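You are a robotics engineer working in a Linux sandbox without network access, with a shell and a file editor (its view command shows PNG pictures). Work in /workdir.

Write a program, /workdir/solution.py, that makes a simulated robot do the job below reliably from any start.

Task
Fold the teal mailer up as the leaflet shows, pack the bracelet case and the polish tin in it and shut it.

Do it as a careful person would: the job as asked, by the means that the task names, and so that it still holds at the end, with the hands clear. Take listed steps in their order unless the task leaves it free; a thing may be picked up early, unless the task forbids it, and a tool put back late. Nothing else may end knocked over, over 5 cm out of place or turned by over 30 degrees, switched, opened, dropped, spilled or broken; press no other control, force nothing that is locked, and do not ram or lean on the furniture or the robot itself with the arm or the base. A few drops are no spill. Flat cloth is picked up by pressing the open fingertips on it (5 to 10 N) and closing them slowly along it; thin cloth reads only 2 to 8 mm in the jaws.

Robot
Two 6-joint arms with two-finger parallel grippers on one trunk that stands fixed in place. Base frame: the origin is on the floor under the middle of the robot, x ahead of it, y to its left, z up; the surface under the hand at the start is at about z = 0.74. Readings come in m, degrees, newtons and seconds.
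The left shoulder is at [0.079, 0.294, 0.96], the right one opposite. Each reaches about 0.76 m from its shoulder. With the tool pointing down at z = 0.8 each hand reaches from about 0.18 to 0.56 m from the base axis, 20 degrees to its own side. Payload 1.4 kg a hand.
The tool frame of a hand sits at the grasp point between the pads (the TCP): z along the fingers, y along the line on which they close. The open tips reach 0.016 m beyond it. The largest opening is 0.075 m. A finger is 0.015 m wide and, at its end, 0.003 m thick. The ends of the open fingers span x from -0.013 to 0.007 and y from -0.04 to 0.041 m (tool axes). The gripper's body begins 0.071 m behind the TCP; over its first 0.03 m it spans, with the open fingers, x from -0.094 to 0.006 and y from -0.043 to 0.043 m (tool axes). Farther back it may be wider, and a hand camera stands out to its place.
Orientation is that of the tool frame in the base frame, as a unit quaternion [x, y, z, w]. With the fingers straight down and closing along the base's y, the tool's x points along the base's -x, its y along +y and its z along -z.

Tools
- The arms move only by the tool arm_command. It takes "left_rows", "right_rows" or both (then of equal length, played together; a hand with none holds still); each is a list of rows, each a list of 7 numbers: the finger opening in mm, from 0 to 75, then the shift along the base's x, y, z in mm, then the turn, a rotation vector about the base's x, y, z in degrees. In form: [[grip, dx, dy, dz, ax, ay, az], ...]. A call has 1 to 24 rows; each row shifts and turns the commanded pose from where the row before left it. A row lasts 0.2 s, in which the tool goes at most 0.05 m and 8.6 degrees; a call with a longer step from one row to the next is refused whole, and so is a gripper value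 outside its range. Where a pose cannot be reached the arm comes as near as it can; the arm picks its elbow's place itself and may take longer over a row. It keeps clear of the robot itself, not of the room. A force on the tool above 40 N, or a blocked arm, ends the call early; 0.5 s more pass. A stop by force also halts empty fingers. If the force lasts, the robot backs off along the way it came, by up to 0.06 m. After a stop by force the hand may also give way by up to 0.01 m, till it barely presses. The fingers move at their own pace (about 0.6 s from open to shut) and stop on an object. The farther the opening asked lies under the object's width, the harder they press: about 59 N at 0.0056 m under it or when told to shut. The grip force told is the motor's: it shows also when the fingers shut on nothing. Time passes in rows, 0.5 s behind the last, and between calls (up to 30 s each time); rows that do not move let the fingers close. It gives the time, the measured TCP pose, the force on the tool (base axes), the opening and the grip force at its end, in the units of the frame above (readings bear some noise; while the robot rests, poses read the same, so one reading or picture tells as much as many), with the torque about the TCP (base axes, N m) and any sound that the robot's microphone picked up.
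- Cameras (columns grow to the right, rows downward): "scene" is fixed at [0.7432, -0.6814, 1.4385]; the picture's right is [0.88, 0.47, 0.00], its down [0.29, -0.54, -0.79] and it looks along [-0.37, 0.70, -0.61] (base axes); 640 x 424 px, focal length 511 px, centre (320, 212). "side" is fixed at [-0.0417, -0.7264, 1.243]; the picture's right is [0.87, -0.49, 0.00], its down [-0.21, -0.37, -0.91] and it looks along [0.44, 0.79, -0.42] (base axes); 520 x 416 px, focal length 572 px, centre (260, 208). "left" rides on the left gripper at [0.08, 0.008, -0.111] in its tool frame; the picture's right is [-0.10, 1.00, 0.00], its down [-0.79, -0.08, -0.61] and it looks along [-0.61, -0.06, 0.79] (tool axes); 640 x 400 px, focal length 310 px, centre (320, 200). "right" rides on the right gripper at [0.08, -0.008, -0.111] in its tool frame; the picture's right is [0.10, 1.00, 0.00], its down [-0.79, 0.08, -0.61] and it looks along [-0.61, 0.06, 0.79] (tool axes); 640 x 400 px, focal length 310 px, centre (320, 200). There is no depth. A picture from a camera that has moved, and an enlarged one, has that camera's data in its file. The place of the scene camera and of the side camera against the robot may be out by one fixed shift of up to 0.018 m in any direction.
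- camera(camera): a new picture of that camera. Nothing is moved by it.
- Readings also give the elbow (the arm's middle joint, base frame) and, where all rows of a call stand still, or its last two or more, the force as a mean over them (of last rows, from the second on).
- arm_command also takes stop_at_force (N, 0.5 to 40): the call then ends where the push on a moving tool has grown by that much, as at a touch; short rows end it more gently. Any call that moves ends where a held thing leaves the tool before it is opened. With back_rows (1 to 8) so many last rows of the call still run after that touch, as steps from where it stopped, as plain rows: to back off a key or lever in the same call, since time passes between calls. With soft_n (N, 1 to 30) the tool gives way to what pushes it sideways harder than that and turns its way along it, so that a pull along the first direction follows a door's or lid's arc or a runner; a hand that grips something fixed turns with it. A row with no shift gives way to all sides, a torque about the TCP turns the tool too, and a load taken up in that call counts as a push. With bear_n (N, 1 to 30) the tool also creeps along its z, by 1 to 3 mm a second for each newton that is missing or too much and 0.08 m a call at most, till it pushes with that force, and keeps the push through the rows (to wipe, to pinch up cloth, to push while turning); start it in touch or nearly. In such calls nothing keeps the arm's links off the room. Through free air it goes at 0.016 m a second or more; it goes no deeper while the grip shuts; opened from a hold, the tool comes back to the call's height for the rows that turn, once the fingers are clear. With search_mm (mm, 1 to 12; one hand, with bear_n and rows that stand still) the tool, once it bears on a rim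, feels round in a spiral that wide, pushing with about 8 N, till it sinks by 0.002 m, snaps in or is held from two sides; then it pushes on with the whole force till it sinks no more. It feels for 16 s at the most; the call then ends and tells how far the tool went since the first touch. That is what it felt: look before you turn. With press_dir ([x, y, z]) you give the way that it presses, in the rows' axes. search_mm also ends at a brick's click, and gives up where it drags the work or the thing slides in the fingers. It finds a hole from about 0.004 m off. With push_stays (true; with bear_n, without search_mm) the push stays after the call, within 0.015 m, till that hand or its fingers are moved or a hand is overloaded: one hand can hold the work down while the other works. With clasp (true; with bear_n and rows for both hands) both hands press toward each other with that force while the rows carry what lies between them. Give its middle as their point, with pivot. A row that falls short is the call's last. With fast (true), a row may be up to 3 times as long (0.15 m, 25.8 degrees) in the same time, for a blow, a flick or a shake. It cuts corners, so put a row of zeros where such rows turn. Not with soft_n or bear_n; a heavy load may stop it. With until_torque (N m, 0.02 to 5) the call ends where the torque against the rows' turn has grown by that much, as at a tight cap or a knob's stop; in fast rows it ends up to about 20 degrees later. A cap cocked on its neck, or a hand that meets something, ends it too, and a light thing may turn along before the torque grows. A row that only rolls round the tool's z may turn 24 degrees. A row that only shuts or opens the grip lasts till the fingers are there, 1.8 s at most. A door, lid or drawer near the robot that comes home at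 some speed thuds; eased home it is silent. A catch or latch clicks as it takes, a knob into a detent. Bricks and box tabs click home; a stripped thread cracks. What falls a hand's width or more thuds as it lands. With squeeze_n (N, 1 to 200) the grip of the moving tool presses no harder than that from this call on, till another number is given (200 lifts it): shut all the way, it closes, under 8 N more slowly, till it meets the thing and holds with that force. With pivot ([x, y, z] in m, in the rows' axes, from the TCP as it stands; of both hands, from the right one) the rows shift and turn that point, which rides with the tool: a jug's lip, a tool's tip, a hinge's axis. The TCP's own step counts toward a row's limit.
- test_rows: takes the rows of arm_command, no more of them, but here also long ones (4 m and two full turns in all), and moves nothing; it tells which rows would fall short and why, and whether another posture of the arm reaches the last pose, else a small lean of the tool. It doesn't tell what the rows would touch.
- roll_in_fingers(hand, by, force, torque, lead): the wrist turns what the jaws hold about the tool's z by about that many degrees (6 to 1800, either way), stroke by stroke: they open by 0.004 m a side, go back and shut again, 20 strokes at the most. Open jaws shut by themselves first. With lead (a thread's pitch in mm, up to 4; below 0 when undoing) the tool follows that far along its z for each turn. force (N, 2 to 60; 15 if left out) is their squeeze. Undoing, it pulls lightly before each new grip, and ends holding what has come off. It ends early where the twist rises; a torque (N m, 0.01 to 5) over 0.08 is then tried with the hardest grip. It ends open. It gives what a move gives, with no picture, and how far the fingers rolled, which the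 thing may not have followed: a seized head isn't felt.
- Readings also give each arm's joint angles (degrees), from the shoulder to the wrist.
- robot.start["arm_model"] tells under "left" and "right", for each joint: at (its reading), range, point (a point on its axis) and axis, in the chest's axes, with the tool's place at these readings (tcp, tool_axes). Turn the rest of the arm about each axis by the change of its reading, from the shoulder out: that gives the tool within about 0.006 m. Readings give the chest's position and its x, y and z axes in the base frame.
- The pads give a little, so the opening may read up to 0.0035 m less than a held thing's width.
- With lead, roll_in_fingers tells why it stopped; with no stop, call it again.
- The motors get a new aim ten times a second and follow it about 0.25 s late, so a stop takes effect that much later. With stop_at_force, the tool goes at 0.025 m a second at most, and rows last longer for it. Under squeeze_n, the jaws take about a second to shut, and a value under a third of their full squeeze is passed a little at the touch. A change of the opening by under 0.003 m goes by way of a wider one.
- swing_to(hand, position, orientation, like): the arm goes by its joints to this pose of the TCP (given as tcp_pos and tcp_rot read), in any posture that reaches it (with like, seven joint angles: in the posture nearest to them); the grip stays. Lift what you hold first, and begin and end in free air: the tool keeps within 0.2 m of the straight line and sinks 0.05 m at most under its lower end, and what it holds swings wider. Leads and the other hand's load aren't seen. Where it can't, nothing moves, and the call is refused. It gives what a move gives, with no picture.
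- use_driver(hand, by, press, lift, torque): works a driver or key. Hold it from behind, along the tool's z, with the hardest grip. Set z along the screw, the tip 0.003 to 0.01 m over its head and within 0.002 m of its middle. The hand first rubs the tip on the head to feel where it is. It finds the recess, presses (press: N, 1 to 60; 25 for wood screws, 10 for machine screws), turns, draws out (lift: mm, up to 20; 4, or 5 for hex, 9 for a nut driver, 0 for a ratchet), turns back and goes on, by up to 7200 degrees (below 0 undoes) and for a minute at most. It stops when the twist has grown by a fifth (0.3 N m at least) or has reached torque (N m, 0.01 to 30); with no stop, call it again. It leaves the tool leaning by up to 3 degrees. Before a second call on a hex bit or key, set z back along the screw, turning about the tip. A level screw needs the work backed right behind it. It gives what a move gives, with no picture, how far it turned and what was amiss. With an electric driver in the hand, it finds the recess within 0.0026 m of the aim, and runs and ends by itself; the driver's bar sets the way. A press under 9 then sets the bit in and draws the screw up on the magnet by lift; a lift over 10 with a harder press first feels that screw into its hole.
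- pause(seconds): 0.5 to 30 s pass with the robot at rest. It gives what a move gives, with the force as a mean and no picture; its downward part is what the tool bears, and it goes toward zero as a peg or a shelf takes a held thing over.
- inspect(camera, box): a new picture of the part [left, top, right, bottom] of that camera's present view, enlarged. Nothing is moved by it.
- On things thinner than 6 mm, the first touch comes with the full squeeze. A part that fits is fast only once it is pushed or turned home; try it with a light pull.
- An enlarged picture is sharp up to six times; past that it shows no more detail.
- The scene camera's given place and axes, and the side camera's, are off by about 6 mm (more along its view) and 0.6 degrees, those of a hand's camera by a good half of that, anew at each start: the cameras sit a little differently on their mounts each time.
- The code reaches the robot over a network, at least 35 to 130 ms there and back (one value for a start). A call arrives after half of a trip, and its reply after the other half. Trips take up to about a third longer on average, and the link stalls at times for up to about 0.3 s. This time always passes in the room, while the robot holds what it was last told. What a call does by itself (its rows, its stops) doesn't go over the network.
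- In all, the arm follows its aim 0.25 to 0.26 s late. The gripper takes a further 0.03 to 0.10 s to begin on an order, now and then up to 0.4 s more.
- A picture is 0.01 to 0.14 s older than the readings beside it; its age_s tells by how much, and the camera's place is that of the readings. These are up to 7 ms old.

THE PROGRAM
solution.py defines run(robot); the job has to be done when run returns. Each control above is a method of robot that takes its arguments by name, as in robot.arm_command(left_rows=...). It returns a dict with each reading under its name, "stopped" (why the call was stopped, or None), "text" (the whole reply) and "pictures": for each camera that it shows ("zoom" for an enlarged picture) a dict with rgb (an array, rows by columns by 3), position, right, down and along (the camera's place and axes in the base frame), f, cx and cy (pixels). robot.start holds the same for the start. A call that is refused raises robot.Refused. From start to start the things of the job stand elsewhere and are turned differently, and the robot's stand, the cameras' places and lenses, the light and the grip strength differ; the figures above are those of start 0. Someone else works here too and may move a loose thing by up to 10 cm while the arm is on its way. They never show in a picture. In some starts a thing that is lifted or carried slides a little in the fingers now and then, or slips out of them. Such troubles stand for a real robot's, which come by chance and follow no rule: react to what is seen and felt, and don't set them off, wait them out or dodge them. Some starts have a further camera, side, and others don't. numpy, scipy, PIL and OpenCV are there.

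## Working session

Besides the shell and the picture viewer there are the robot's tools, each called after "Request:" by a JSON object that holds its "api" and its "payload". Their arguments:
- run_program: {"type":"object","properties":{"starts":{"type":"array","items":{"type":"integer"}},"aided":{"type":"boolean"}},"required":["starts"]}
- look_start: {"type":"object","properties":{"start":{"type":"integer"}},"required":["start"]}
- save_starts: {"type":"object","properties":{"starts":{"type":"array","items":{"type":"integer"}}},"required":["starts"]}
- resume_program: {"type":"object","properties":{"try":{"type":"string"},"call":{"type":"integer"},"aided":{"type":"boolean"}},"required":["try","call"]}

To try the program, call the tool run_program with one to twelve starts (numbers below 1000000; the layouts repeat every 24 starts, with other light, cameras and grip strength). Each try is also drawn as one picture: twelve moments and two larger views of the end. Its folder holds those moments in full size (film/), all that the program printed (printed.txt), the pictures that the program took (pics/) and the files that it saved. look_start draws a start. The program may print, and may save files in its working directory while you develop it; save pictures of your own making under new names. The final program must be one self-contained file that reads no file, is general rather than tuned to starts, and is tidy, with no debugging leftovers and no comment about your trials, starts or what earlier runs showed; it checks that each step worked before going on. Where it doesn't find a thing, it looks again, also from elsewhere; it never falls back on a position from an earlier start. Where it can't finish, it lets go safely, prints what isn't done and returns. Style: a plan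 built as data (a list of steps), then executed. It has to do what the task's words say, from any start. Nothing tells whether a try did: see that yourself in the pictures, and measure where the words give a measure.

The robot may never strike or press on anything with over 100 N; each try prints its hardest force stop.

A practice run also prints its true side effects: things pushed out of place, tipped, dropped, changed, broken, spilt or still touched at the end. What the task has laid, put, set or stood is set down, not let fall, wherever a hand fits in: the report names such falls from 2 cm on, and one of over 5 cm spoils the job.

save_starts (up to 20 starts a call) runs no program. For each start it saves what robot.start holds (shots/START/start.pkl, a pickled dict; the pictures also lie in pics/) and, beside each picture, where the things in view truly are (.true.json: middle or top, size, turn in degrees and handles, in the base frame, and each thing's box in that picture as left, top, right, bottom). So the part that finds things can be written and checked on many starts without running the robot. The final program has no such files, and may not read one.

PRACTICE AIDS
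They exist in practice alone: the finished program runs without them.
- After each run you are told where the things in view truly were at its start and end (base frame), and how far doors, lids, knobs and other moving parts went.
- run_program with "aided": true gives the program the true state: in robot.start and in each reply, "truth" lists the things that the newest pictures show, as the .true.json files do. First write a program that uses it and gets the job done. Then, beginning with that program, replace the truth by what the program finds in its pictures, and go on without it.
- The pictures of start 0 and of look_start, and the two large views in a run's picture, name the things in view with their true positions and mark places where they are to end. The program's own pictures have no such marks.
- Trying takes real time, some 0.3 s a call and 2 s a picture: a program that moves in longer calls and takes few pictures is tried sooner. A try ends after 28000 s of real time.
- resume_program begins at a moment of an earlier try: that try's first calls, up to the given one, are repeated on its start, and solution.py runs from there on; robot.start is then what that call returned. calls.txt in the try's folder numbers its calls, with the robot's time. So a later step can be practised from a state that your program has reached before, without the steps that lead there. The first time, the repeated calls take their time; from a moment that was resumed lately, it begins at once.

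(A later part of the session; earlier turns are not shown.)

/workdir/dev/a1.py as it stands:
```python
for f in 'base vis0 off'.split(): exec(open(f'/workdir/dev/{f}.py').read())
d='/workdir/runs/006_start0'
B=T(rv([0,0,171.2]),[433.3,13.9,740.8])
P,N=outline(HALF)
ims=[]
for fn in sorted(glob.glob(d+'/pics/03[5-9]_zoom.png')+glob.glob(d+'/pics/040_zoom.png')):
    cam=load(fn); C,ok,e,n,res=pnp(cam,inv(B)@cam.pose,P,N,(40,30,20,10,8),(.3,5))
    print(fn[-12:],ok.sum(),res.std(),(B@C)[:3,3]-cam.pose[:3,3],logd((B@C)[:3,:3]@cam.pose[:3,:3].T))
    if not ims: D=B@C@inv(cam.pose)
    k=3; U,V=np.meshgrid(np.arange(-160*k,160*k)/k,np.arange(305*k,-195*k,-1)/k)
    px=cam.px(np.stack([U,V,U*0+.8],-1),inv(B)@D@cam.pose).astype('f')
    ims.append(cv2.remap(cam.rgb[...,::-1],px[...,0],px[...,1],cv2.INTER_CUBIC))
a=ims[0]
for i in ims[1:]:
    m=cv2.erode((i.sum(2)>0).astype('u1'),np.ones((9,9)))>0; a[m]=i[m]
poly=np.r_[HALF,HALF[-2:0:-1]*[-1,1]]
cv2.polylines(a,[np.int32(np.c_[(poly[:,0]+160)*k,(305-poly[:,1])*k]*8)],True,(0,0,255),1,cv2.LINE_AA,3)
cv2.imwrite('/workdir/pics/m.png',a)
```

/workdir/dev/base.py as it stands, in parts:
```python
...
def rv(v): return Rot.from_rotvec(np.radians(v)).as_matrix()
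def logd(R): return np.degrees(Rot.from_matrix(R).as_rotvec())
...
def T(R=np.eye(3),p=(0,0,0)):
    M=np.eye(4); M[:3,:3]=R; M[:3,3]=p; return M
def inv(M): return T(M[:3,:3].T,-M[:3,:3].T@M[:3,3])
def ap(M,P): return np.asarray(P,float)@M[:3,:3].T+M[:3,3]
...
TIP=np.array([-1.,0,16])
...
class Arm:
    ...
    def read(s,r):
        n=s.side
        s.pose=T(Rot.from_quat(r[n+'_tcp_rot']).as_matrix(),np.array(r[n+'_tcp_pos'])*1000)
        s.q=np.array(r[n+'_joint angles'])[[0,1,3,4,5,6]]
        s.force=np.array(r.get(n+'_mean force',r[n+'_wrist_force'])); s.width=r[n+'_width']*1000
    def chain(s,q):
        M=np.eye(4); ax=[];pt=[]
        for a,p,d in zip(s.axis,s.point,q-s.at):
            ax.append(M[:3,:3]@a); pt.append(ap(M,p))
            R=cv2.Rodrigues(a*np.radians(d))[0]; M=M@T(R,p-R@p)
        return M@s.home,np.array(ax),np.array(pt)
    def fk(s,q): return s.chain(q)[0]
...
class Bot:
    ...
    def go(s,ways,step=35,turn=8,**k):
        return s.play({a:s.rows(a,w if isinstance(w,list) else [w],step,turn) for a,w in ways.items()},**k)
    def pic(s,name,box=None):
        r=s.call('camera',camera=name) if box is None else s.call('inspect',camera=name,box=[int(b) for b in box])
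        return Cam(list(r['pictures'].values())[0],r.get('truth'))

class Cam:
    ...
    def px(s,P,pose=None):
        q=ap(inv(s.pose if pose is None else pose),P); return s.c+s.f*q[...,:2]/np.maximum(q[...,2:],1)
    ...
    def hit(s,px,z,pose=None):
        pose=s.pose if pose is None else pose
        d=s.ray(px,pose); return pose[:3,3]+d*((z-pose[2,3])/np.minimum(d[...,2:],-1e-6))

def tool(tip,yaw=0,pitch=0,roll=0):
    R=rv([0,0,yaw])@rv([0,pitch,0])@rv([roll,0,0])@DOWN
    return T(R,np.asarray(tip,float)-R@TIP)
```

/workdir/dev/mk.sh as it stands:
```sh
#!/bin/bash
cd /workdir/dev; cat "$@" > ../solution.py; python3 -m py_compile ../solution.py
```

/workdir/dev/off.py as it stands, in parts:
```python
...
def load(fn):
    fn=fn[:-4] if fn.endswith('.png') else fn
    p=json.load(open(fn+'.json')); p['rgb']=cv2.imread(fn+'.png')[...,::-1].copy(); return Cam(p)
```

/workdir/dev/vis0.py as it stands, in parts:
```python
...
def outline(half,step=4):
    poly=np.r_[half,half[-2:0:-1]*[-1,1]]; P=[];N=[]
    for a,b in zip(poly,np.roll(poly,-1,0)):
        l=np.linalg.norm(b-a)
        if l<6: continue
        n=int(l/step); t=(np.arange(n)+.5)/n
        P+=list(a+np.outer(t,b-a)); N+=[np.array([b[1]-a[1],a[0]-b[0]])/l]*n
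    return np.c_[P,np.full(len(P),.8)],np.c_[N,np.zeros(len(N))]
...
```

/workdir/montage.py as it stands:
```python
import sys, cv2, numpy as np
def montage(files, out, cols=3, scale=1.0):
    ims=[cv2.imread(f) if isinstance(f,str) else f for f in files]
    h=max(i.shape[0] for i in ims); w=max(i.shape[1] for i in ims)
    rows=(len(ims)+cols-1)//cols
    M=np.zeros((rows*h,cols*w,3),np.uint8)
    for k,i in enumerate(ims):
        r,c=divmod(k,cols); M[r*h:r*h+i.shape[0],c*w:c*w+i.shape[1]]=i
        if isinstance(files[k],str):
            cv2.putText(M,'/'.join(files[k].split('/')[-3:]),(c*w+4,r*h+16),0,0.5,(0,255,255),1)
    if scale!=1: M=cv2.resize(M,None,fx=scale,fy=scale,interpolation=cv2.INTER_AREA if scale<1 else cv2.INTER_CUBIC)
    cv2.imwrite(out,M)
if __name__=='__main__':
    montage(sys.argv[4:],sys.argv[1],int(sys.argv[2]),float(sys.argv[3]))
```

```bash
cd /workdir/dev; sed -i "s#glob.glob(d+'/pics/03\[5-9\]_zoom.png')+glob.glob(d+'/pics/040_zoom.png')#glob.glob(d+'/pics/04*_zoom.png')#" a1.py; python3 a1.py
```

```text
042_zoom.png 361 1.601121222927171 [-0.2 22.2  9.9] [-1.   0.8  0.8]
043_zoom.png 149 1.9185276800969044 [ 7.6 21.7 16.6] [-1.3  1.2  0.7]
044_zoom.png 88 2.389638323351321 [  9.3   7.2 -10.9] [0.5 1.4 1. ]
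045_zoom.png 102 1.099847145434263 [-15.7  24.1 -25.3] [0.3 0.3 0.5]
046_zoom.png 119 0.8318721996956219 [-26.8  -8.6   2. ] [ 0.3 -0.3 -0.3]
047_zoom.png 126 1.170426403650673 [-42.7  21.3   0.4] [-0.4 -1.1 -0.2]
```

View /workdir/pics/m.png

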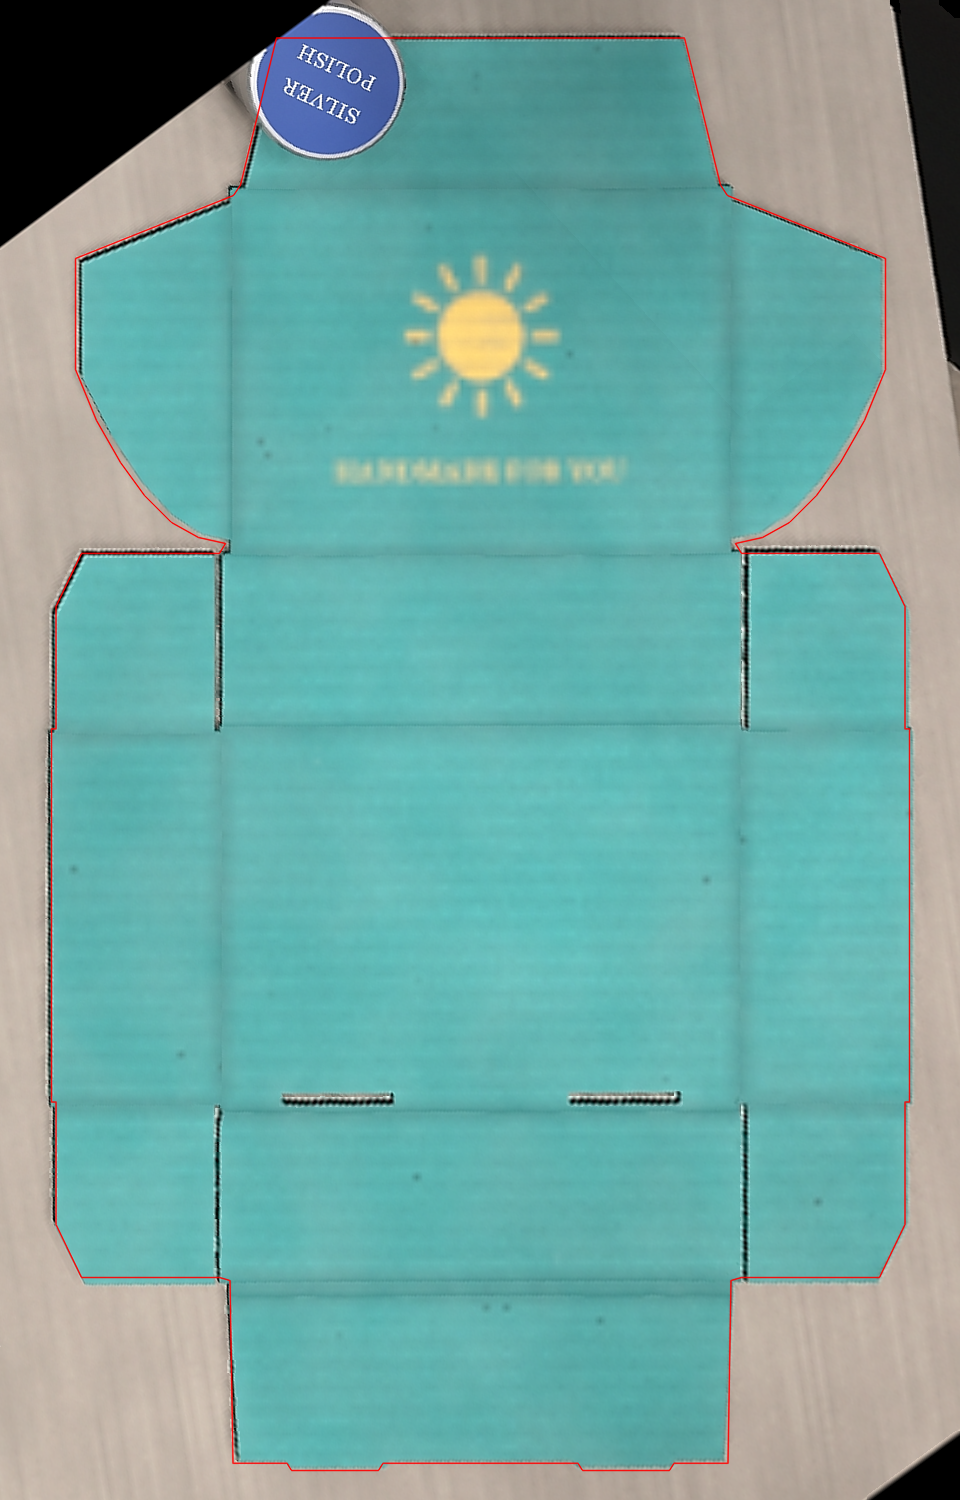

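```bash
cd /workdir/dev; cat > a2.py <<'E'
for f in 'base vis0 off'.split(): exec(open(f'/workdir/dev/{f}.py').read())
HALF=np.array([(0,-182.6),(32.5,-182.6),(34,-185),(63,-185),(64.5,-182.6),(81.5,-182.6),(83.5,-121.7),(87.6,-121.7),(132,-121.7),(141.5,-103),(141.5,-62.2),(143,-62.2),(143,62.2),(141.5,62.2),(141.5,103),(132,121.7),(87.6,121.7),(83,124.5),(94,127),(103,132.5),(111.5,141),(119,152),(127,166),(134,182),(134,218.5),(82.3,239),(79,243.5),(67.5,292.5),(0,292.5)])
P,N=outline(HALF)
poly=np.r_[HALF,HALF[-2:0:-1]*[-1,1]]
seg=[]
for i,(a,b) in enumerate(zip(poly,np.roll(poly,-1,0))):
    l=np.linalg.norm(b-a)
    if l>=6: seg+=[min(i,len(poly)-1-i)]*int(l/4)
seg=np.array(seg); off={}
out={}
for s,B in((0,T(rv([0,0,171.2]),[433.3,13.9,740.8])),(24,T(rv([0,0,171.2]),[433.3,13.5,740.8]))):
    d=f'/workdir/runs/006_start{s}'; data=pickle.load(open(d+'/data.pkl','rb'))
    fs=[f for f in sorted(glob.glob(d+'/pics/*t.png')) if '000_' not in f]
    for fn,(side,n,q,pose) in zip(fs,data):
        cam=load(fn); C,ok,e,n,res=pnp(cam,inv(B)@cam.pose,P,N,(40,30,20,10,5,3,2))
        D=B@C@inv(cam.pose); tp=D@pose
        print(s,fn[-13:],ok.sum(),'%.2f'%np.median(abs(res)),'tip',ap(tp,TIP)-ap(pose,TIP),'rot',logd(D[:3,:3]),'tool',pose[:3,:3].T@logd(D[:3,:3]),q)
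        out.setdefault((s,side),[]).append((q,pose,cam.pose,B@C))
        X=cam.hit(e[ok],.8,C); o=((X-P[ok])*N[ok]).sum(1)
        for k,v in zip(seg[ok],o): off.setdefault(k,[]).append(v)
for k in sorted(off): print(k,HALF[k],HALF[k+1],len(off[k]),'%.2f'%np.median(off[k]))
pickle.dump(out,open('cal.pkl','wb'))
E
python3 a2.py
```

```text
0 /002_left.png 143 0.16 tip [ 4.7 -1.2  2.3] rot [ 1.2 -1.8  2.1] tool [-1.2 -1.8 -2.1] [39.5 49.8 63.9 66.2 90.  39.4]
0 /004_left.png 92 0.29 tip [ 4.6 -1.3  2.1] rot [ 1.3 -1.9  2.2] tool [-1.4 -1.9 -2.2] [39.4 53.3 68.5 57.8 90.  39.4]
0 /007_left.png 131 0.23 tip [ 3.9 -0.8  2.1] rot [ 1.4 -1.6  1.9] tool [-0.  -2.1 -1.9] [36.2 50.5 70.5 59.3 90.  75.9]
0 /009_left.png 180 0.32 tip [ 2.5 -1.1  1.8] rot [ 1.1 -2.   1.9] tool [-2.1 -0.8 -1.9] [41.2 59.3 52.9 67.6 89.9  1.7]
0 /011_left.png 139 0.14 tip [ 3.6 -3.2  5.4] rot [ 0.5 -1.   3.1] tool [-1.7 -1.  -2.6] [ 42.9  40.3  89.2  31.9 106.4  40. ]
0 /014_left.png 101 0.09 tip [3.1 0.4 1.3] rot [ 1.7 -0.3  2.2] tool [-1.7 -1.4 -1.7] [28.8 42.2 91.2 30.8 64.1 32.6]
0 /016_left.png 133 0.29 tip [3.4 0.5 4.1] rot [ 0.6 -1.1  1.8] tool [-1.2  0.4 -1.8] [ 42.1  64.9  41.9  73.3  89.8 -37.2]
0 /019_left.png 94 0.30 tip [ 3.4 -2.1  1.1] rot [ 1.5 -1.9  1.9] tool [-1.5 -1.9 -1.9] [39.5 54.2 68.3 58.  89.8 39.3]
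0 023_right.png 177 0.16 tip [-4.6  5.8  1.5] rot [ 1.3 -3.1  6. ] tool [-1.3 -3.1 -6. ] [39.6 49.8 63.9 66.4 90.1 39.6]
0 025_right.png 153 0.18 tip [-5.1  6.8  1.2] rot [ 1.1 -3.2  6. ] tool [-1.1 -3.2 -6. ] [39.6 53.4 68.2 58.1 90.1 39.7]
0 027_right.png 162 0.21 tip [-9.3 12.6  0.5] rot [ 0.7 -3.7  5.5] tool [-2.9 -2.4 -5.5] [36.6 50.2 70.9 59.4 89.9 76.1]
0 030_right.png 160 0.15 tip [-3.1  7.5 -0.5] rot [ 0.8 -3.7  5.2] tool [ 1.7 -3.4 -5.2] [41.1 59.3 53.1 67.3 89.9  1.6]
0 032_right.png 148 0.13 tip [-5.2  7.8  4.6] rot [-0.6 -2.9  5.1] tool [-1.6 -2.9 -4.9] [ 42.8  40.2  89.3  31.9 106.4  40.1]
0 034_right.png 138 0.14 tip [-5.   4.7  0.6] rot [ 0.4 -5.6  5.4] tool [-0.5 -2.2 -7.5] [28.8 42.1 91.4 31.1 64.2 32.5]
0 037_right.png 140 0.07 tip [0.3 8.9 1.4] rot [ 1.1 -3.6  5.2] tool [ 3.3 -1.8 -5.3] [ 42.1  64.   43.6  72.1  89.8 -37.4]
0 039_right.png 147 0.22 tip [-6.9  7.7  0.7] rot [ 1.  -3.2  6.2] tool [-1.  -3.2 -6.2] [39.6 53.7 69.1 57.5 89.8 39.4]
24 /002_left.png 150 0.16 tip [0.  4.9 3.4] rot [ 0.7 -1.7  2.4] tool [-0.7 -1.7 -2.4] [39.  47.9 66.  65.9 89.7 39.2]
24 /004_left.png 110 0.32 tip [-0.1  4.4  2.9] rot [ 0.8 -1.8  2.4] tool [-0.8 -1.8 -2.3] [39.4 51.5 71.1 56.9 89.6 39.3]
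24 /006_left.png 140 0.23 tip [-2.6  0.8  2.8] rot [ 0.9 -1.8  2. ] tool [ 0.5 -1.9 -2. ] [36.1 49.3 72.1 58.7 90.  75.8]
24 /009_left.png 152 0.28 tip [-0.2  5.6  3.7] rot [ 0.8 -1.7  2.1] tool [-1.4 -1.2 -2.1] [39.9 57.6 55.6 66.6 90.  13.6]
24 /011_left.png 141 0.12 tip [-2.   1.9  4.5] rot [-0.2 -1.1  2.8] tool [-0.8 -1.3 -2.6] [ 41.8  37.8  93.2  30.  106.3  52.1]
24 /014_left.png 114 0.14 tip [-1.6  7.6 -0.8] rot [ 0.8 -0.3  2. ] tool [-0.5 -1.4 -1.6] [27.6 40.8 94.5 29.6 64.3 44.4]
24 /016_left.png 192 0.27 tip [2.4 5.6 3.8] rot [ 1.  -1.2  2. ] tool [-1.6  0.1 -2. ] [ 39.5  63.9  43.2  72.2  86.5 -18.9]
24 /019_left.png 128 0.28 tip [-2.3  2.2  3.5] rot [ 0.7 -1.5  2.1] tool [-0.1 -1.8 -2.1] [38.1 46.3 81.9 49.1 89.3 59.1]
24 022_right.png 168 0.12 tip [-2.9  8.2  2.2] rot [ 1.1 -3.5  5.6] tool [-1.1 -3.4 -5.7] [39.2 49.9 64.3 66.1 89.7 39.3]
24 025_right.png 146 0.15 tip [-3.3  8.3  2.4] rot [ 1.1 -3.5  5.6] tool [-1.1 -3.5 -5.6] [39.4 53.1 69.3 57.2 89.7 39.4]
24 027_right.png 151 0.25 tip [-7.  12.8  2.1] rot [ 0.5 -4.1  5.2] tool [-2.9 -2.8 -5.2] [36.2 50.  71.4 58.8 89.8 75.9]
24 029_right.png 155 0.15 tip [-4.2 11.7  0.7] rot [ 1.1 -4.1  4.9] tool [ 1.8 -3.9 -4.9] [41.1 59.2 53.  67.6 90.   1.5]
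24 032_right.png 146 0.12 tip [-4.3 10.1  7.6] rot [-0.5 -3.2  4.8] tool [-1.5 -3.2 -4.5] [ 42.7  40.3  89.1  32.1 106.3  39.8]
24 034_right.png 140 0.12 tip [-3.1  6.6  2.9] rot [ 0.4 -5.7  5. ] tool [-0.4 -2.5 -7.1] [28.8 42.1 91.4 30.9 64.4 32.5]
24 037_right.png 136 0.07 tip [-3.7 12.5  2.2] rot [ 1.5 -3.8  4.9] tool [ 3.4 -2.1 -4.9] [ 42.   64.2  43.3  72.3  89.7 -37.3]
24 039_right.png 127 0.19 tip [-4.5  9.6  2.3] rot [ 1.2 -3.6  5.9] tool [-1.1 -3.6 -5.9] [39.7 53.9 68.9 57.5 89.7 39.2]
0 [   0.  -182.6] [  32.5 -182.6] 337 0.07
2 [  34. -185.] [  63. -185.] 248 -0.30
4 [  64.5 -182.6] [  81.5 -182.6] 119 0.06
5 [  81.5 -182.6] [  83.5 -121.7] 473 0.01
7 [  87.6 -121.7] [ 132.  -121.7] 358 0.38
8 [ 132.  -121.7] [ 141.5 -103. ] 168 -0.23
9 [ 141.5 -103. ] [141.5 -62.2] 349 0.01
11 [143.  -62.2] [143.   62.2] 866 -0.01
13 [141.5  62.2] [141.5 103. ] 195 0.23
14 [141.5 103. ] [132.  121.7] 105 -0.10
15 [132.  121.7] [ 87.6 121.7] 304 -0.00
17 [ 83.  124.5] [ 94. 127.] 66 -1.39
18 [ 94. 127.] [103.  132.5] 68 -1.44
19 [103.  132.5] [111.5 141. ] 89 -1.26
20 [111.5 141. ] [119. 152.] 84 -0.96
21 [119. 152.] [127. 166.] 97 -0.45
22 [127. 166.] [134. 182.] 72 -0.01
23 [134. 182.] [134.  218.5] 171 -0.04
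24 [134.  218.5] [ 82.3 239. ] 177 -0.15
26 [ 79.  243.5] [ 67.5 292.5] 76 0.04
27 [ 67.5 292.5] [  0.  292.5] 112 0.07
```

```bash
cd /workdir/dev; cat > a3.py <<'E'
for f in 'base vis0 off'.split(): exec(open(f'/workdir/dev/{f}.py').read())
out=pickle.load(open('cal.pkl','rb')); st=pickle.load(open('../shots/0/start.pkl','rb'))
for (s,side),D in out.items():
    a=Arm(side,st)
    for mode in range(3):
        def model(x,q,pose,cp):
            M,ax,pt=a.chain(q); dq=x[:6].copy()
            if mode>=1:
                com=ap(M,[-44,0,-110]); tau=(np.cross(com-pt,[0,0,-1])*ax).sum(1)
                dq+=x[12:18]*tau/np.array([300,300,300,100,100,100])
            if mode>=2: dq+=x[18:24]*np.tanh(tau/10)
            E=a.fk(q+dq)@inv(M)
            return E@cp@T(rv(x[6:9]),x[9:12]),E@pose
        def f(x):
            r=[]
            for q,pose,cp,C in D:
                M,tp=model(x,q,pose,cp); E=C@inv(M); t=ap(tp,TIP)
                r+=[ap(E,t)-t,logd(E[:3,:3])*3]
            return np.r_[np.ravel(r),x[:6]/5,x[6:9]/.4,x[9:12]/3,x[12:]/1.5]
        r=least_squares(f,np.zeros(24)); R=r.fun[:48].reshape(8,6)
        print(s,side,mode,'rms tip %.2f rot %.2f'%(np.sqrt((R[:,:3]**2).sum(1).mean()),np.sqrt((R[:,3:]**2).sum(1).mean())/3),r.x[:6],r.x[6:12],r.x[12:18],r.x[18:])
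    print(R[:,:3].T)
E
python3 a3.py
```

```text
0 left 0 rms tip 1.16 rot 0.49 [ 0.4  0.5 -0.9  0.1  1.8  2.4] [-0.2  0.2  0.1  0.1  0.9 -2.6] [0. 0. 0. 0. 0. 0.] [0. 0. 0. 0. 0. 0.]
0 left 1 rms tip 1.11 rot 0.46 [ 0.4 -0.4 -0.1  0.3  1.8  2.4] [-0.2  0.1  0.1  0.2  0.2 -1.9] [ 0.   0.5 -1.3  0.8  0.4 -0. ] [0. 0. 0. 0. 0. 0.]
0 left 2 rms tip 1.10 rot 0.46 [ 0.4 -0.4 -0.1  0.4  1.8  2.4] [-0.3  0.2  0.1  0.2  0.  -1.7] [ 0.   0.6 -1.3  0.4 -0.  -0. ] [-0.  -0.  -0.   0.2  0.1 -0.1]
[[ 0.7  0.6 -0.9 -0.4  0.6 -0.8  0.8 -0.7]
 [ 0.1  0.   0.5 -0.4 -1.   0.6  0.5 -0.6]
 [-0.2 -0.   0.1 -0.9  0.9  0.4  0.8 -0.8]]
0 right 0 rms tip 2.51 rot 0.54 [ 1.7 -2.1  3.  -4.   1.2 -4.1] [-0.1  0.  -0.1  0.9 -4.  -2.2] [0. 0. 0. 0. 0. 0.] [0. 0. 0. 0. 0. 0.]
0 right 1 rms tip 2.06 rot 0.58 [ 1.7 -4.3  3.3 -4.2  1.2 -4.1] [ 0.  -0.1 -0.1  0.8 -3.6 -2.2] [ 0.   1.4  0.  -0.8  1.  -0. ] [0. 0. 0. 0. 0. 0.]
0 right 2 rms tip 2.05 rot 0.59 [ 1.7 -3.9  3.1 -4.3  1.2 -4.1] [ 0.  -0.  -0.1  0.8 -3.5 -2.3] [-0.   1.3  0.1  0.1  0.7 -0. ] [-0.  -0.4  0.3 -0.3  0.1 -0. ]
[[ 1.   0.6 -2.1 -1.3  1.3  2.1 -2.1 -1. ]
 [-1.5 -0.6  2.2  0.3 -0.6 -1.4 -0.4  0.6]
 [ 1.2  0.4 -1.  -0.9  0.5 -0.1 -0.2 -0.2]]
24 left 0 rms tip 1.53 rot 0.35 [ 0.3 -0.3  0.6 -0.9  1.8  2.2] [-0.  -0.  -0.2  3.8 -0.1 -6.2] [0. 0. 0. 0. 0. 0.] [0. 0. 0. 0. 0. 0.]
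24 left 1 rms tip 1.37 rot 0.38 [ 0.3 -1.   1.  -0.9  1.7  2.2] [-0.  -0.  -0.2  3.7 -0.3 -5.7] [-0.   0.4 -0.4 -0.1  0.9 -0. ] [0. 0. 0. 0. 0. 0.]
24 left 2 rms tip 1.38 rot 0.38 [ 0.3 -1.   0.9 -0.9  1.7  2.2] [-0.  -0.  -0.2  3.6 -0.4 -5.5] [ 0.   0.4 -0.4 -0.1  0.6 -0. ] [-0.  -0.1  0.1  0.   0.1 -0.1]
[[ 0.7  0.7 -1.  -0.9  1.   0.3 -1.  -0.6]
 [ 0.8  0.2 -0.9  0.5 -0.8  2.  -0.2 -1. ]
 [ 0.2 -0.4 -0.2  0.1  0.9 -1.1  0.   0.4]]
24 right 0 rms tip 2.88 rot 0.56 [ 1.8 -2.4  3.6 -4.2  1.3 -3.6] [-0.4  0.  -0.1  2.6 -1.6 -0.5] [0. 0. 0. 0. 0. 0.] [0. 0. 0. 0. 0. 0.]
24 right 1 rms tip 2.31 rot 0.62 [ 1.8 -5.1  3.9 -4.5  1.3 -3.6] [-0.3 -0.1 -0.2  2.4 -1.1 -0.4] [-0.   1.6  0.1 -0.9  1.2 -0. ] [0. 0. 0. 0. 0. 0.]
24 right 2 rms tip 2.30 rot 0.62 [ 1.8 -4.7  3.6 -4.5  1.3 -3.6] [-0.3 -0.  -0.2  2.5 -1.  -0.4] [ 0.   1.6  0.2 -0.   0.8 -0. ] [ 0.  -0.4  0.3 -0.4  0.1 -0. ]
[[ 1.1  0.7 -2.4 -1.8  1.2  2.5 -2.7 -0.2]
 [-1.3 -1.3  2.7  0.6 -0.6 -1.4 -0.5  0.2]
 [ 0.7  0.2 -0.8 -0.9  1.  -0.3 -0.3  0.1]]
```

```bash
cd /workdir/dev
cat > e2.py <<'E'
def run(robot):
    b=Bot(robot); a=b.L; sc=b.pic('scene')
    b.pic('left',[220,140,420,265]); b.pic('left',[225,150,265,175]); b.pic('left',[380,135,420,160])
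    for yaw,g in((28,75),(118,75),(118,0),(73,0)):
        r=b.go({a:[(tool((440,230,860),yaw,0,0),g)]})
        print(r['text'].split('chest axes')[1], logd(a.pose[:3,:3]@a.cmd[:3,:3].T))
        p=sc.px(ap(a.pose,[-10,0,-70]))
        c=b.pic('scene',[p[0]-105,p[1]-70,p[0]+105,p[1]+70]); np.save(f'pose{yaw}_{g}.npy',a.pose)
    p=sc.px(ap(a.pose,[0,0,0])); c=b.pic('scene',[p[0]-30,p[1]-20,p[0]+30,p[1]+20])
    b.pic('left')
E
./mk.sh base.py e2.py
```

```text
(no output)
```

Request:
{"api": "run_program", "payload": {"starts": [0]}}

```text
start 0: the program ran to its end; ended at 8 s after 14 calls; force stops 0; side effects: none; picture: runs/007_start0/film.png
truly, at the start (base frame, m): teal mailer middle [0.433, 0.014, 0.741], turned 171.0 degrees; bracelet case middle [0.419, 0.403, 0.748], turned 59.0 degrees; teal mailer inside top [0.433, 0.013, 0.742], turned 171.0 degrees; polish tin middle [0.448, -0.279, 0.75], turned -34.0 degrees; teal mailer right front ear middle [0.334, 0.122, 0.741], turned to -0.0 degrees (shut 90.0, open 0.0); teal mailer inner wall middle [0.457, 0.166, 0.741], turned to -0.0 degrees (shut 90.0, open 0.0); teal mailer wall top middle [0.452, 0.136, 0.741], turned to -0.0 degrees (shut 90.0, open 0.0); teal mailer front wall middle [0.447, 0.106, 0.741], turned to -0.0 degrees (shut 90.0, open 0.0); teal mailer right side middle [0.32, 0.031, 0.741], turned to -0.0 degrees (shut 90.0, open 0.0); teal mailer left front ear middle [0.56, 0.087, 0.741], turned to -0.0 degrees (shut 90.0, open 0.0); copper face plate middle [0.45, -0.6, 0.747], turned -90.0 degrees; teal mailer right back ear middle [0.306, -0.059, 0.741], turned to 0.0 degrees (shut 90.0, open 0.0); teal mailer lid flap middle [0.393, -0.251, 0.741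], turned to -0.0 degrees (shut 90.0, open 0.0); teal mailer back wall middle [0.419, -0.078, 0.741], turned to -0.0 degrees (shut 90.0, open 0.0); teal mailer left side middle [0.547, -0.004, 0.741], turned to 0.0 degrees (shut 90.0, open 0.0); teal mailer right lid wing middle [0.302, -0.155, 0.741], turned to 0.0 degrees (shut 90.0, open 0.0)
truly, at the end (base frame, m): teal mailer middle [0.433, 0.014, 0.741], turned 171.0 degrees; bracelet case middle [0.419, 0.403, 0.748], turned 59.0 degrees; teal mailer inside top [0.433, 0.013, 0.742], turned 171.0 degrees; polish tin middle [0.448, -0.279, 0.75], turned -34.0 degrees; teal mailer inner wall middle [0.457, 0.166, 0.741], turned to -0.0 degrees (shut 90.0, open 0.0); teal mailer wall top middle [0.452, 0.136, 0.741], turned to -0.0 degrees (shut 90.0, open 0.0); teal mailer front wall middle [0.447, 0.106, 0.741], turned to -0.0 degrees (shut 90.0, open 0.0); teal mailer right front ear middle [0.334, 0.122, 0.741], turned to -0.0 degrees (shut 90.0, open 0.0); teal mailer left front ear middle [0.56, 0.087, 0.741], turned to -0.0 degrees (shut 90.0, open 0.0); teal mailer right side middle [0.32, 0.031, 0.741], turned to -0.0 degrees (shut 90.0, open 0.0); teal mailer left side middle [0.547, -0.004, 0.741], turned to 0.0 degrees (shut 90.0, open 0.0); copper face plate middle [0.45, -0.6, 0.747], turned -90.0 degrees; teal mailer lid flap middle [0.393, -0.251, 0.741], turned to -0.0 degrees (shut 90.0, open 0.0); teal mailer back wall middle [0.419, -0.078, 0.741], turned to -0.0 degrees (shut 90.0, open 0.0); teal mailer right back ear middle [0.306, -0.059, 0.741], turned to 0.0 degrees (shut 90.0, open 0.0); teal mailer left back ear middle [0.532, -0.094, 0.741], turned to 0.0 degrees (shut 90.0, open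 0.0)
truly, parts that move: teal mailer right front ear turns from 90 (shut) to 0 (open) degrees: -0 at the start, -0 to -0 on the way, -0 at the end; teal mailer inner wall turns from 90 (shut) to 0 (open) degrees: -0 at the start, -0 to -0 on the way, -0 at the end; teal mailer wall top turns from 90 (shut) to 0 (open) degrees: -0 at the start, -0 to -0 on the way, -0 at the end; teal mailer front wall turns from 90 (shut) to 0 (open) degrees: -0 at the start, -0 to -0 on the way, -0 at the end; teal mailer right side turns from 90 (shut) to 0 (open) degrees: -0 at the start, -0 to -0 on the way, -0 at the end; teal mailer left front ear turns from 90 (shut) to 0 (open) degrees: -0 at the start, -0 to -0 on the way, -0 at the end; teal mailer right back ear turns from 90 (shut) to 0 (open) degrees: 0 at the start, 0 to 0 on the way, 0 at the end; teal mailer lid flap turns from 90 (shut) to 0 (open) degrees: -0 at the start, -0 to -0 on the way, -0 at the end
: [[1.0, 0.0, 0.0], [0.0, 1.0, 0.0], [0.0, 0.0, 1.0]] [ 0.08342607  0.13884429 -0.59421967]
: [[1.0, 0.0, 0.0], [0.0, 1.0, 0.0], [0.0, 0.0, 1.0]] [-0.2357678   0.27541482 -5.15761025]
: [[1.0, 0.0, 0.0], [0.0, 1.0, 0.0], [0.0, 0.0, 1.0]] [-0.07846705  0.31471413 -4.90318981]
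: [[1.0, 0.0, 0.0], [0.0, 1.0, 0.0], [0.0, 0.0, 1.0]] [-0.04791344 -0.3205963  -4.7618616 ]
```

```bash
cd /workdir; d=$(ls -d runs/*|tail -1); python3 montage.py pics/m.png 3 1 $(ls $d/pics/*.png | grep -v 000_)
```

```text
(no output)
```

View /workdir/pics/m.png

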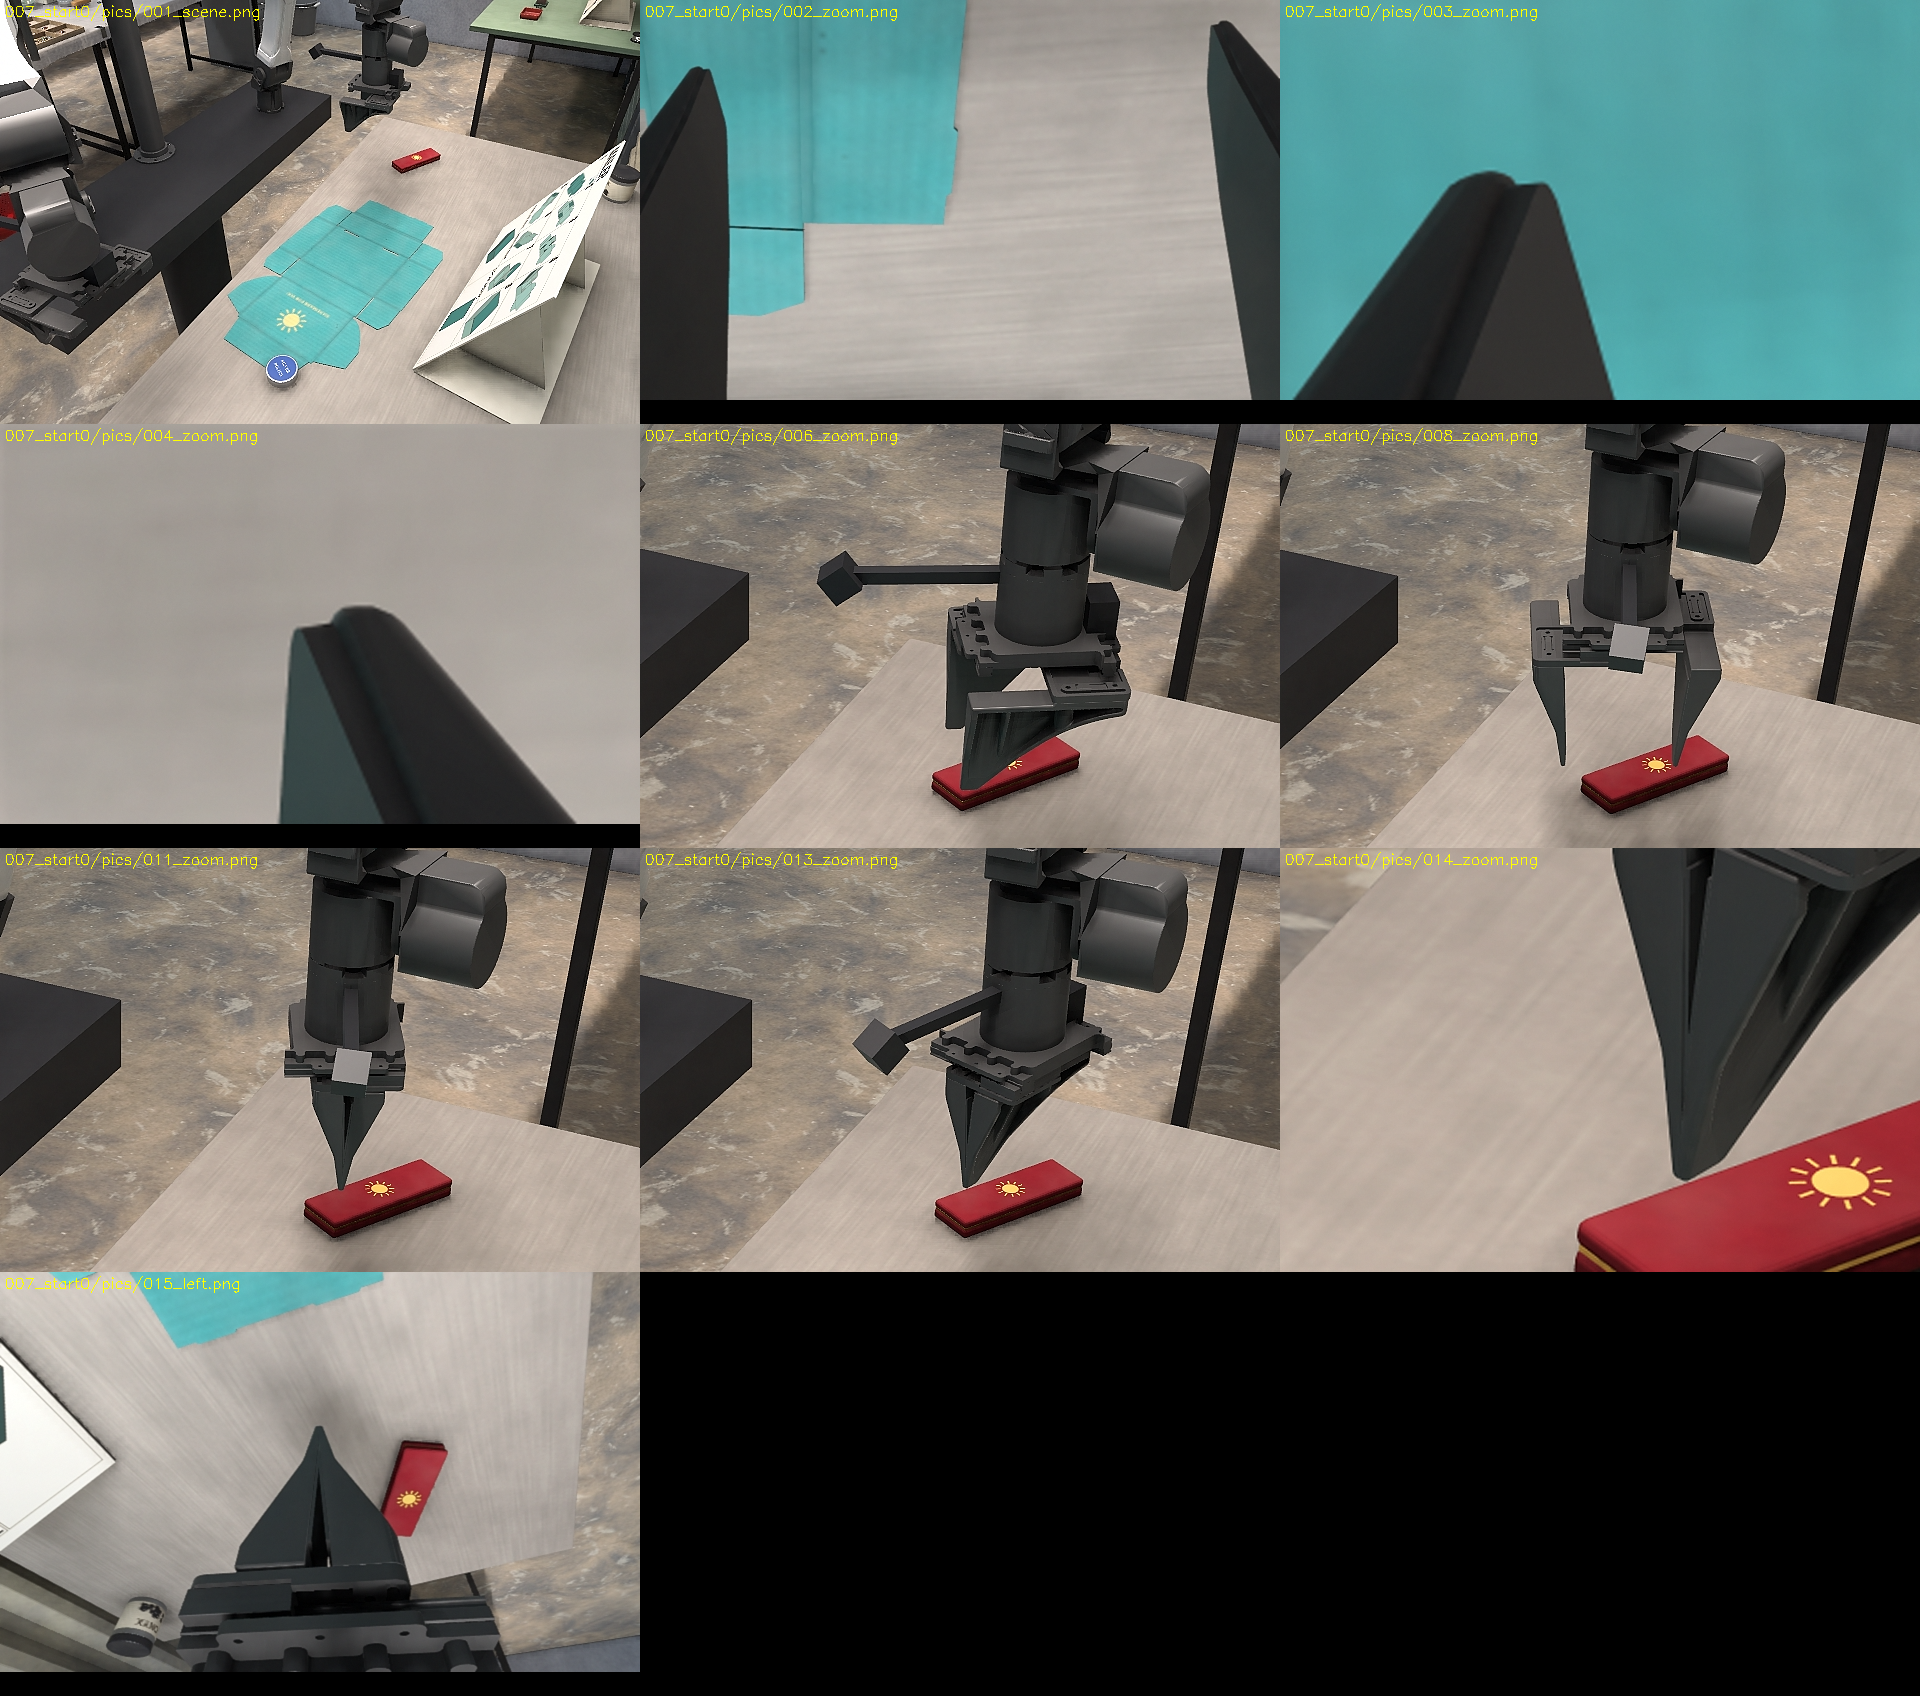

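```bash
cd /workdir/dev; cat > a4.py <<'E'
for f in 'base vis0 off'.split(): exec(open(f'/workdir/dev/{f}.py').read())
import os
res={'left':[],'right':[]}
for s in range(24):
    st=pickle.load(open(f'../shots/{s}/start.pkl','rb'))
    for side in res:
        a=Arm(side,st); cam=Cam(st['pictures'][side]); C=inv(a.pose)@cam.pose
        v=cam.rgb.max(2).astype(float); o=[]
        for y in(-38.7,38.7):
            p=cam.px([5,y,16],C); x0,y0=np.int32(p)-[22,25]; w=v[y0:y0+50,x0:x0+44]
            m=(w<(np.percentile(w,10)+np.percentile(w,60))/2).astype('u1'); n,l,S,_=cv2.connectedComponentsWithStats(m); k=1+S[1:,4].argmax(); m=l==k
            r=np.where(m.any(1))[0][0]; o+=[x0+np.where(m[r:r+2])[1].mean()-p[0],y0+r-.5-p[1]]
        res[side].append(o+[cam.f])
    if s==0: print(C)
for k,v in res.items(): print(k,np.median(v,0),np.std(v,0)); print(np.array(v)[:8].T)
d='/workdir/runs/007_start0/'
ims=[]
k=4
def grid(a,x0,y0):
    for x in range(x0,x0+a.shape[1]//k,10):
        cv2.putText(a,str(x),((x-x0)*k-8,10),0,.33,(0,255,255))
        for y in range(y0,y0+a.shape[0]//k,10):
            cv2.circle(a,((x-x0)*k,(y-y0)*k),1,(0,0,255),-1); cv2.putText(a,str(y),(0,(y-y0)*k+3),0,.33,(0,255,255))
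    return a
cam=load(d+'pics/015_left'); M=np.load(d+'pose73_0.npy')
Y,Z=np.meshgrid(np.arange(-60*k,60*k)/k,np.arange(-170*k,30*k)/k)
px=cam.px(np.stack([Y*0+6,Y,Z],-1),inv(M)@cam.pose).astype('f'); ims.append(grid(cv2.remap(cam.rgb[...,::-1],px[...,0],px[...,1],1),-60,-170))
cam=load(d+'pics/006_zoom'); M=np.load(d+'pose28_75.npy')
X,Z=np.meshgrid(np.arange(-140*k,100*k)/k,np.arange(-170*k,30*k)/k)
px=cam.px(np.stack([X,X*0-38,Z],-1),inv(M)@cam.pose).astype('f'); ims.append(grid(cv2.remap(cam.rgb[...,::-1],px[...,0],px[...,1],1),-140,-170))
cv2.imwrite('../pics/m.png',(255*(np.hstack(ims)/255)**.7).astype('u1'))
E
python3 a4.py
```

```text
[[   0.1   -0.8   -0.6   81.6]
 [   1.     0.1    0.1   -8. ]
 [  -0.    -0.6    0.8 -109.6]
 [   0.     0.     0.     1. ]]
left [ -2.2  -1.8   0.5  -1.4 309.5] [6.4 6.5 6.6 4.6 0. ]
[[  0.8   6.1   3.5  -3.7  -2.   -0.7  -3.7  -2.5]
 [-10.5   0.1   1.8   0.7  -7.9  -1.6   0.5  -0.7]
 [  3.   11.7   6.9   3.7   2.7  -0.3   1.    4.9]
 [-11.   -1.1  -0.3  -0.7  -8.3  -1.8  -0.4  -0.6]
 [309.5 309.5 309.5 309.5 309.5 309.5 309.5 309.5]]
right [ -0.5  -2.4   0.4  -2.7 309.5] [5.6 5.3 4.5 6.5 0. ]
[[ -0.5   2.7  -3.4   2.8  -0.6  -0.2  -1.3  -3.8]
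 [  3.4  -2.3  -2.8  -2.5   2.6   4.1   2.2  -7. ]
 [ -0.4  -0.4   0.3   3.4  -1.3   0.9   5.6  -2.3]
 [  4.9  -1.1  -2.5  -2.1   2.8   4.5   2.2  -7. ]
 [309.5 309.5 309.5 309.5 309.5 309.5 309.5 309.5]]
```

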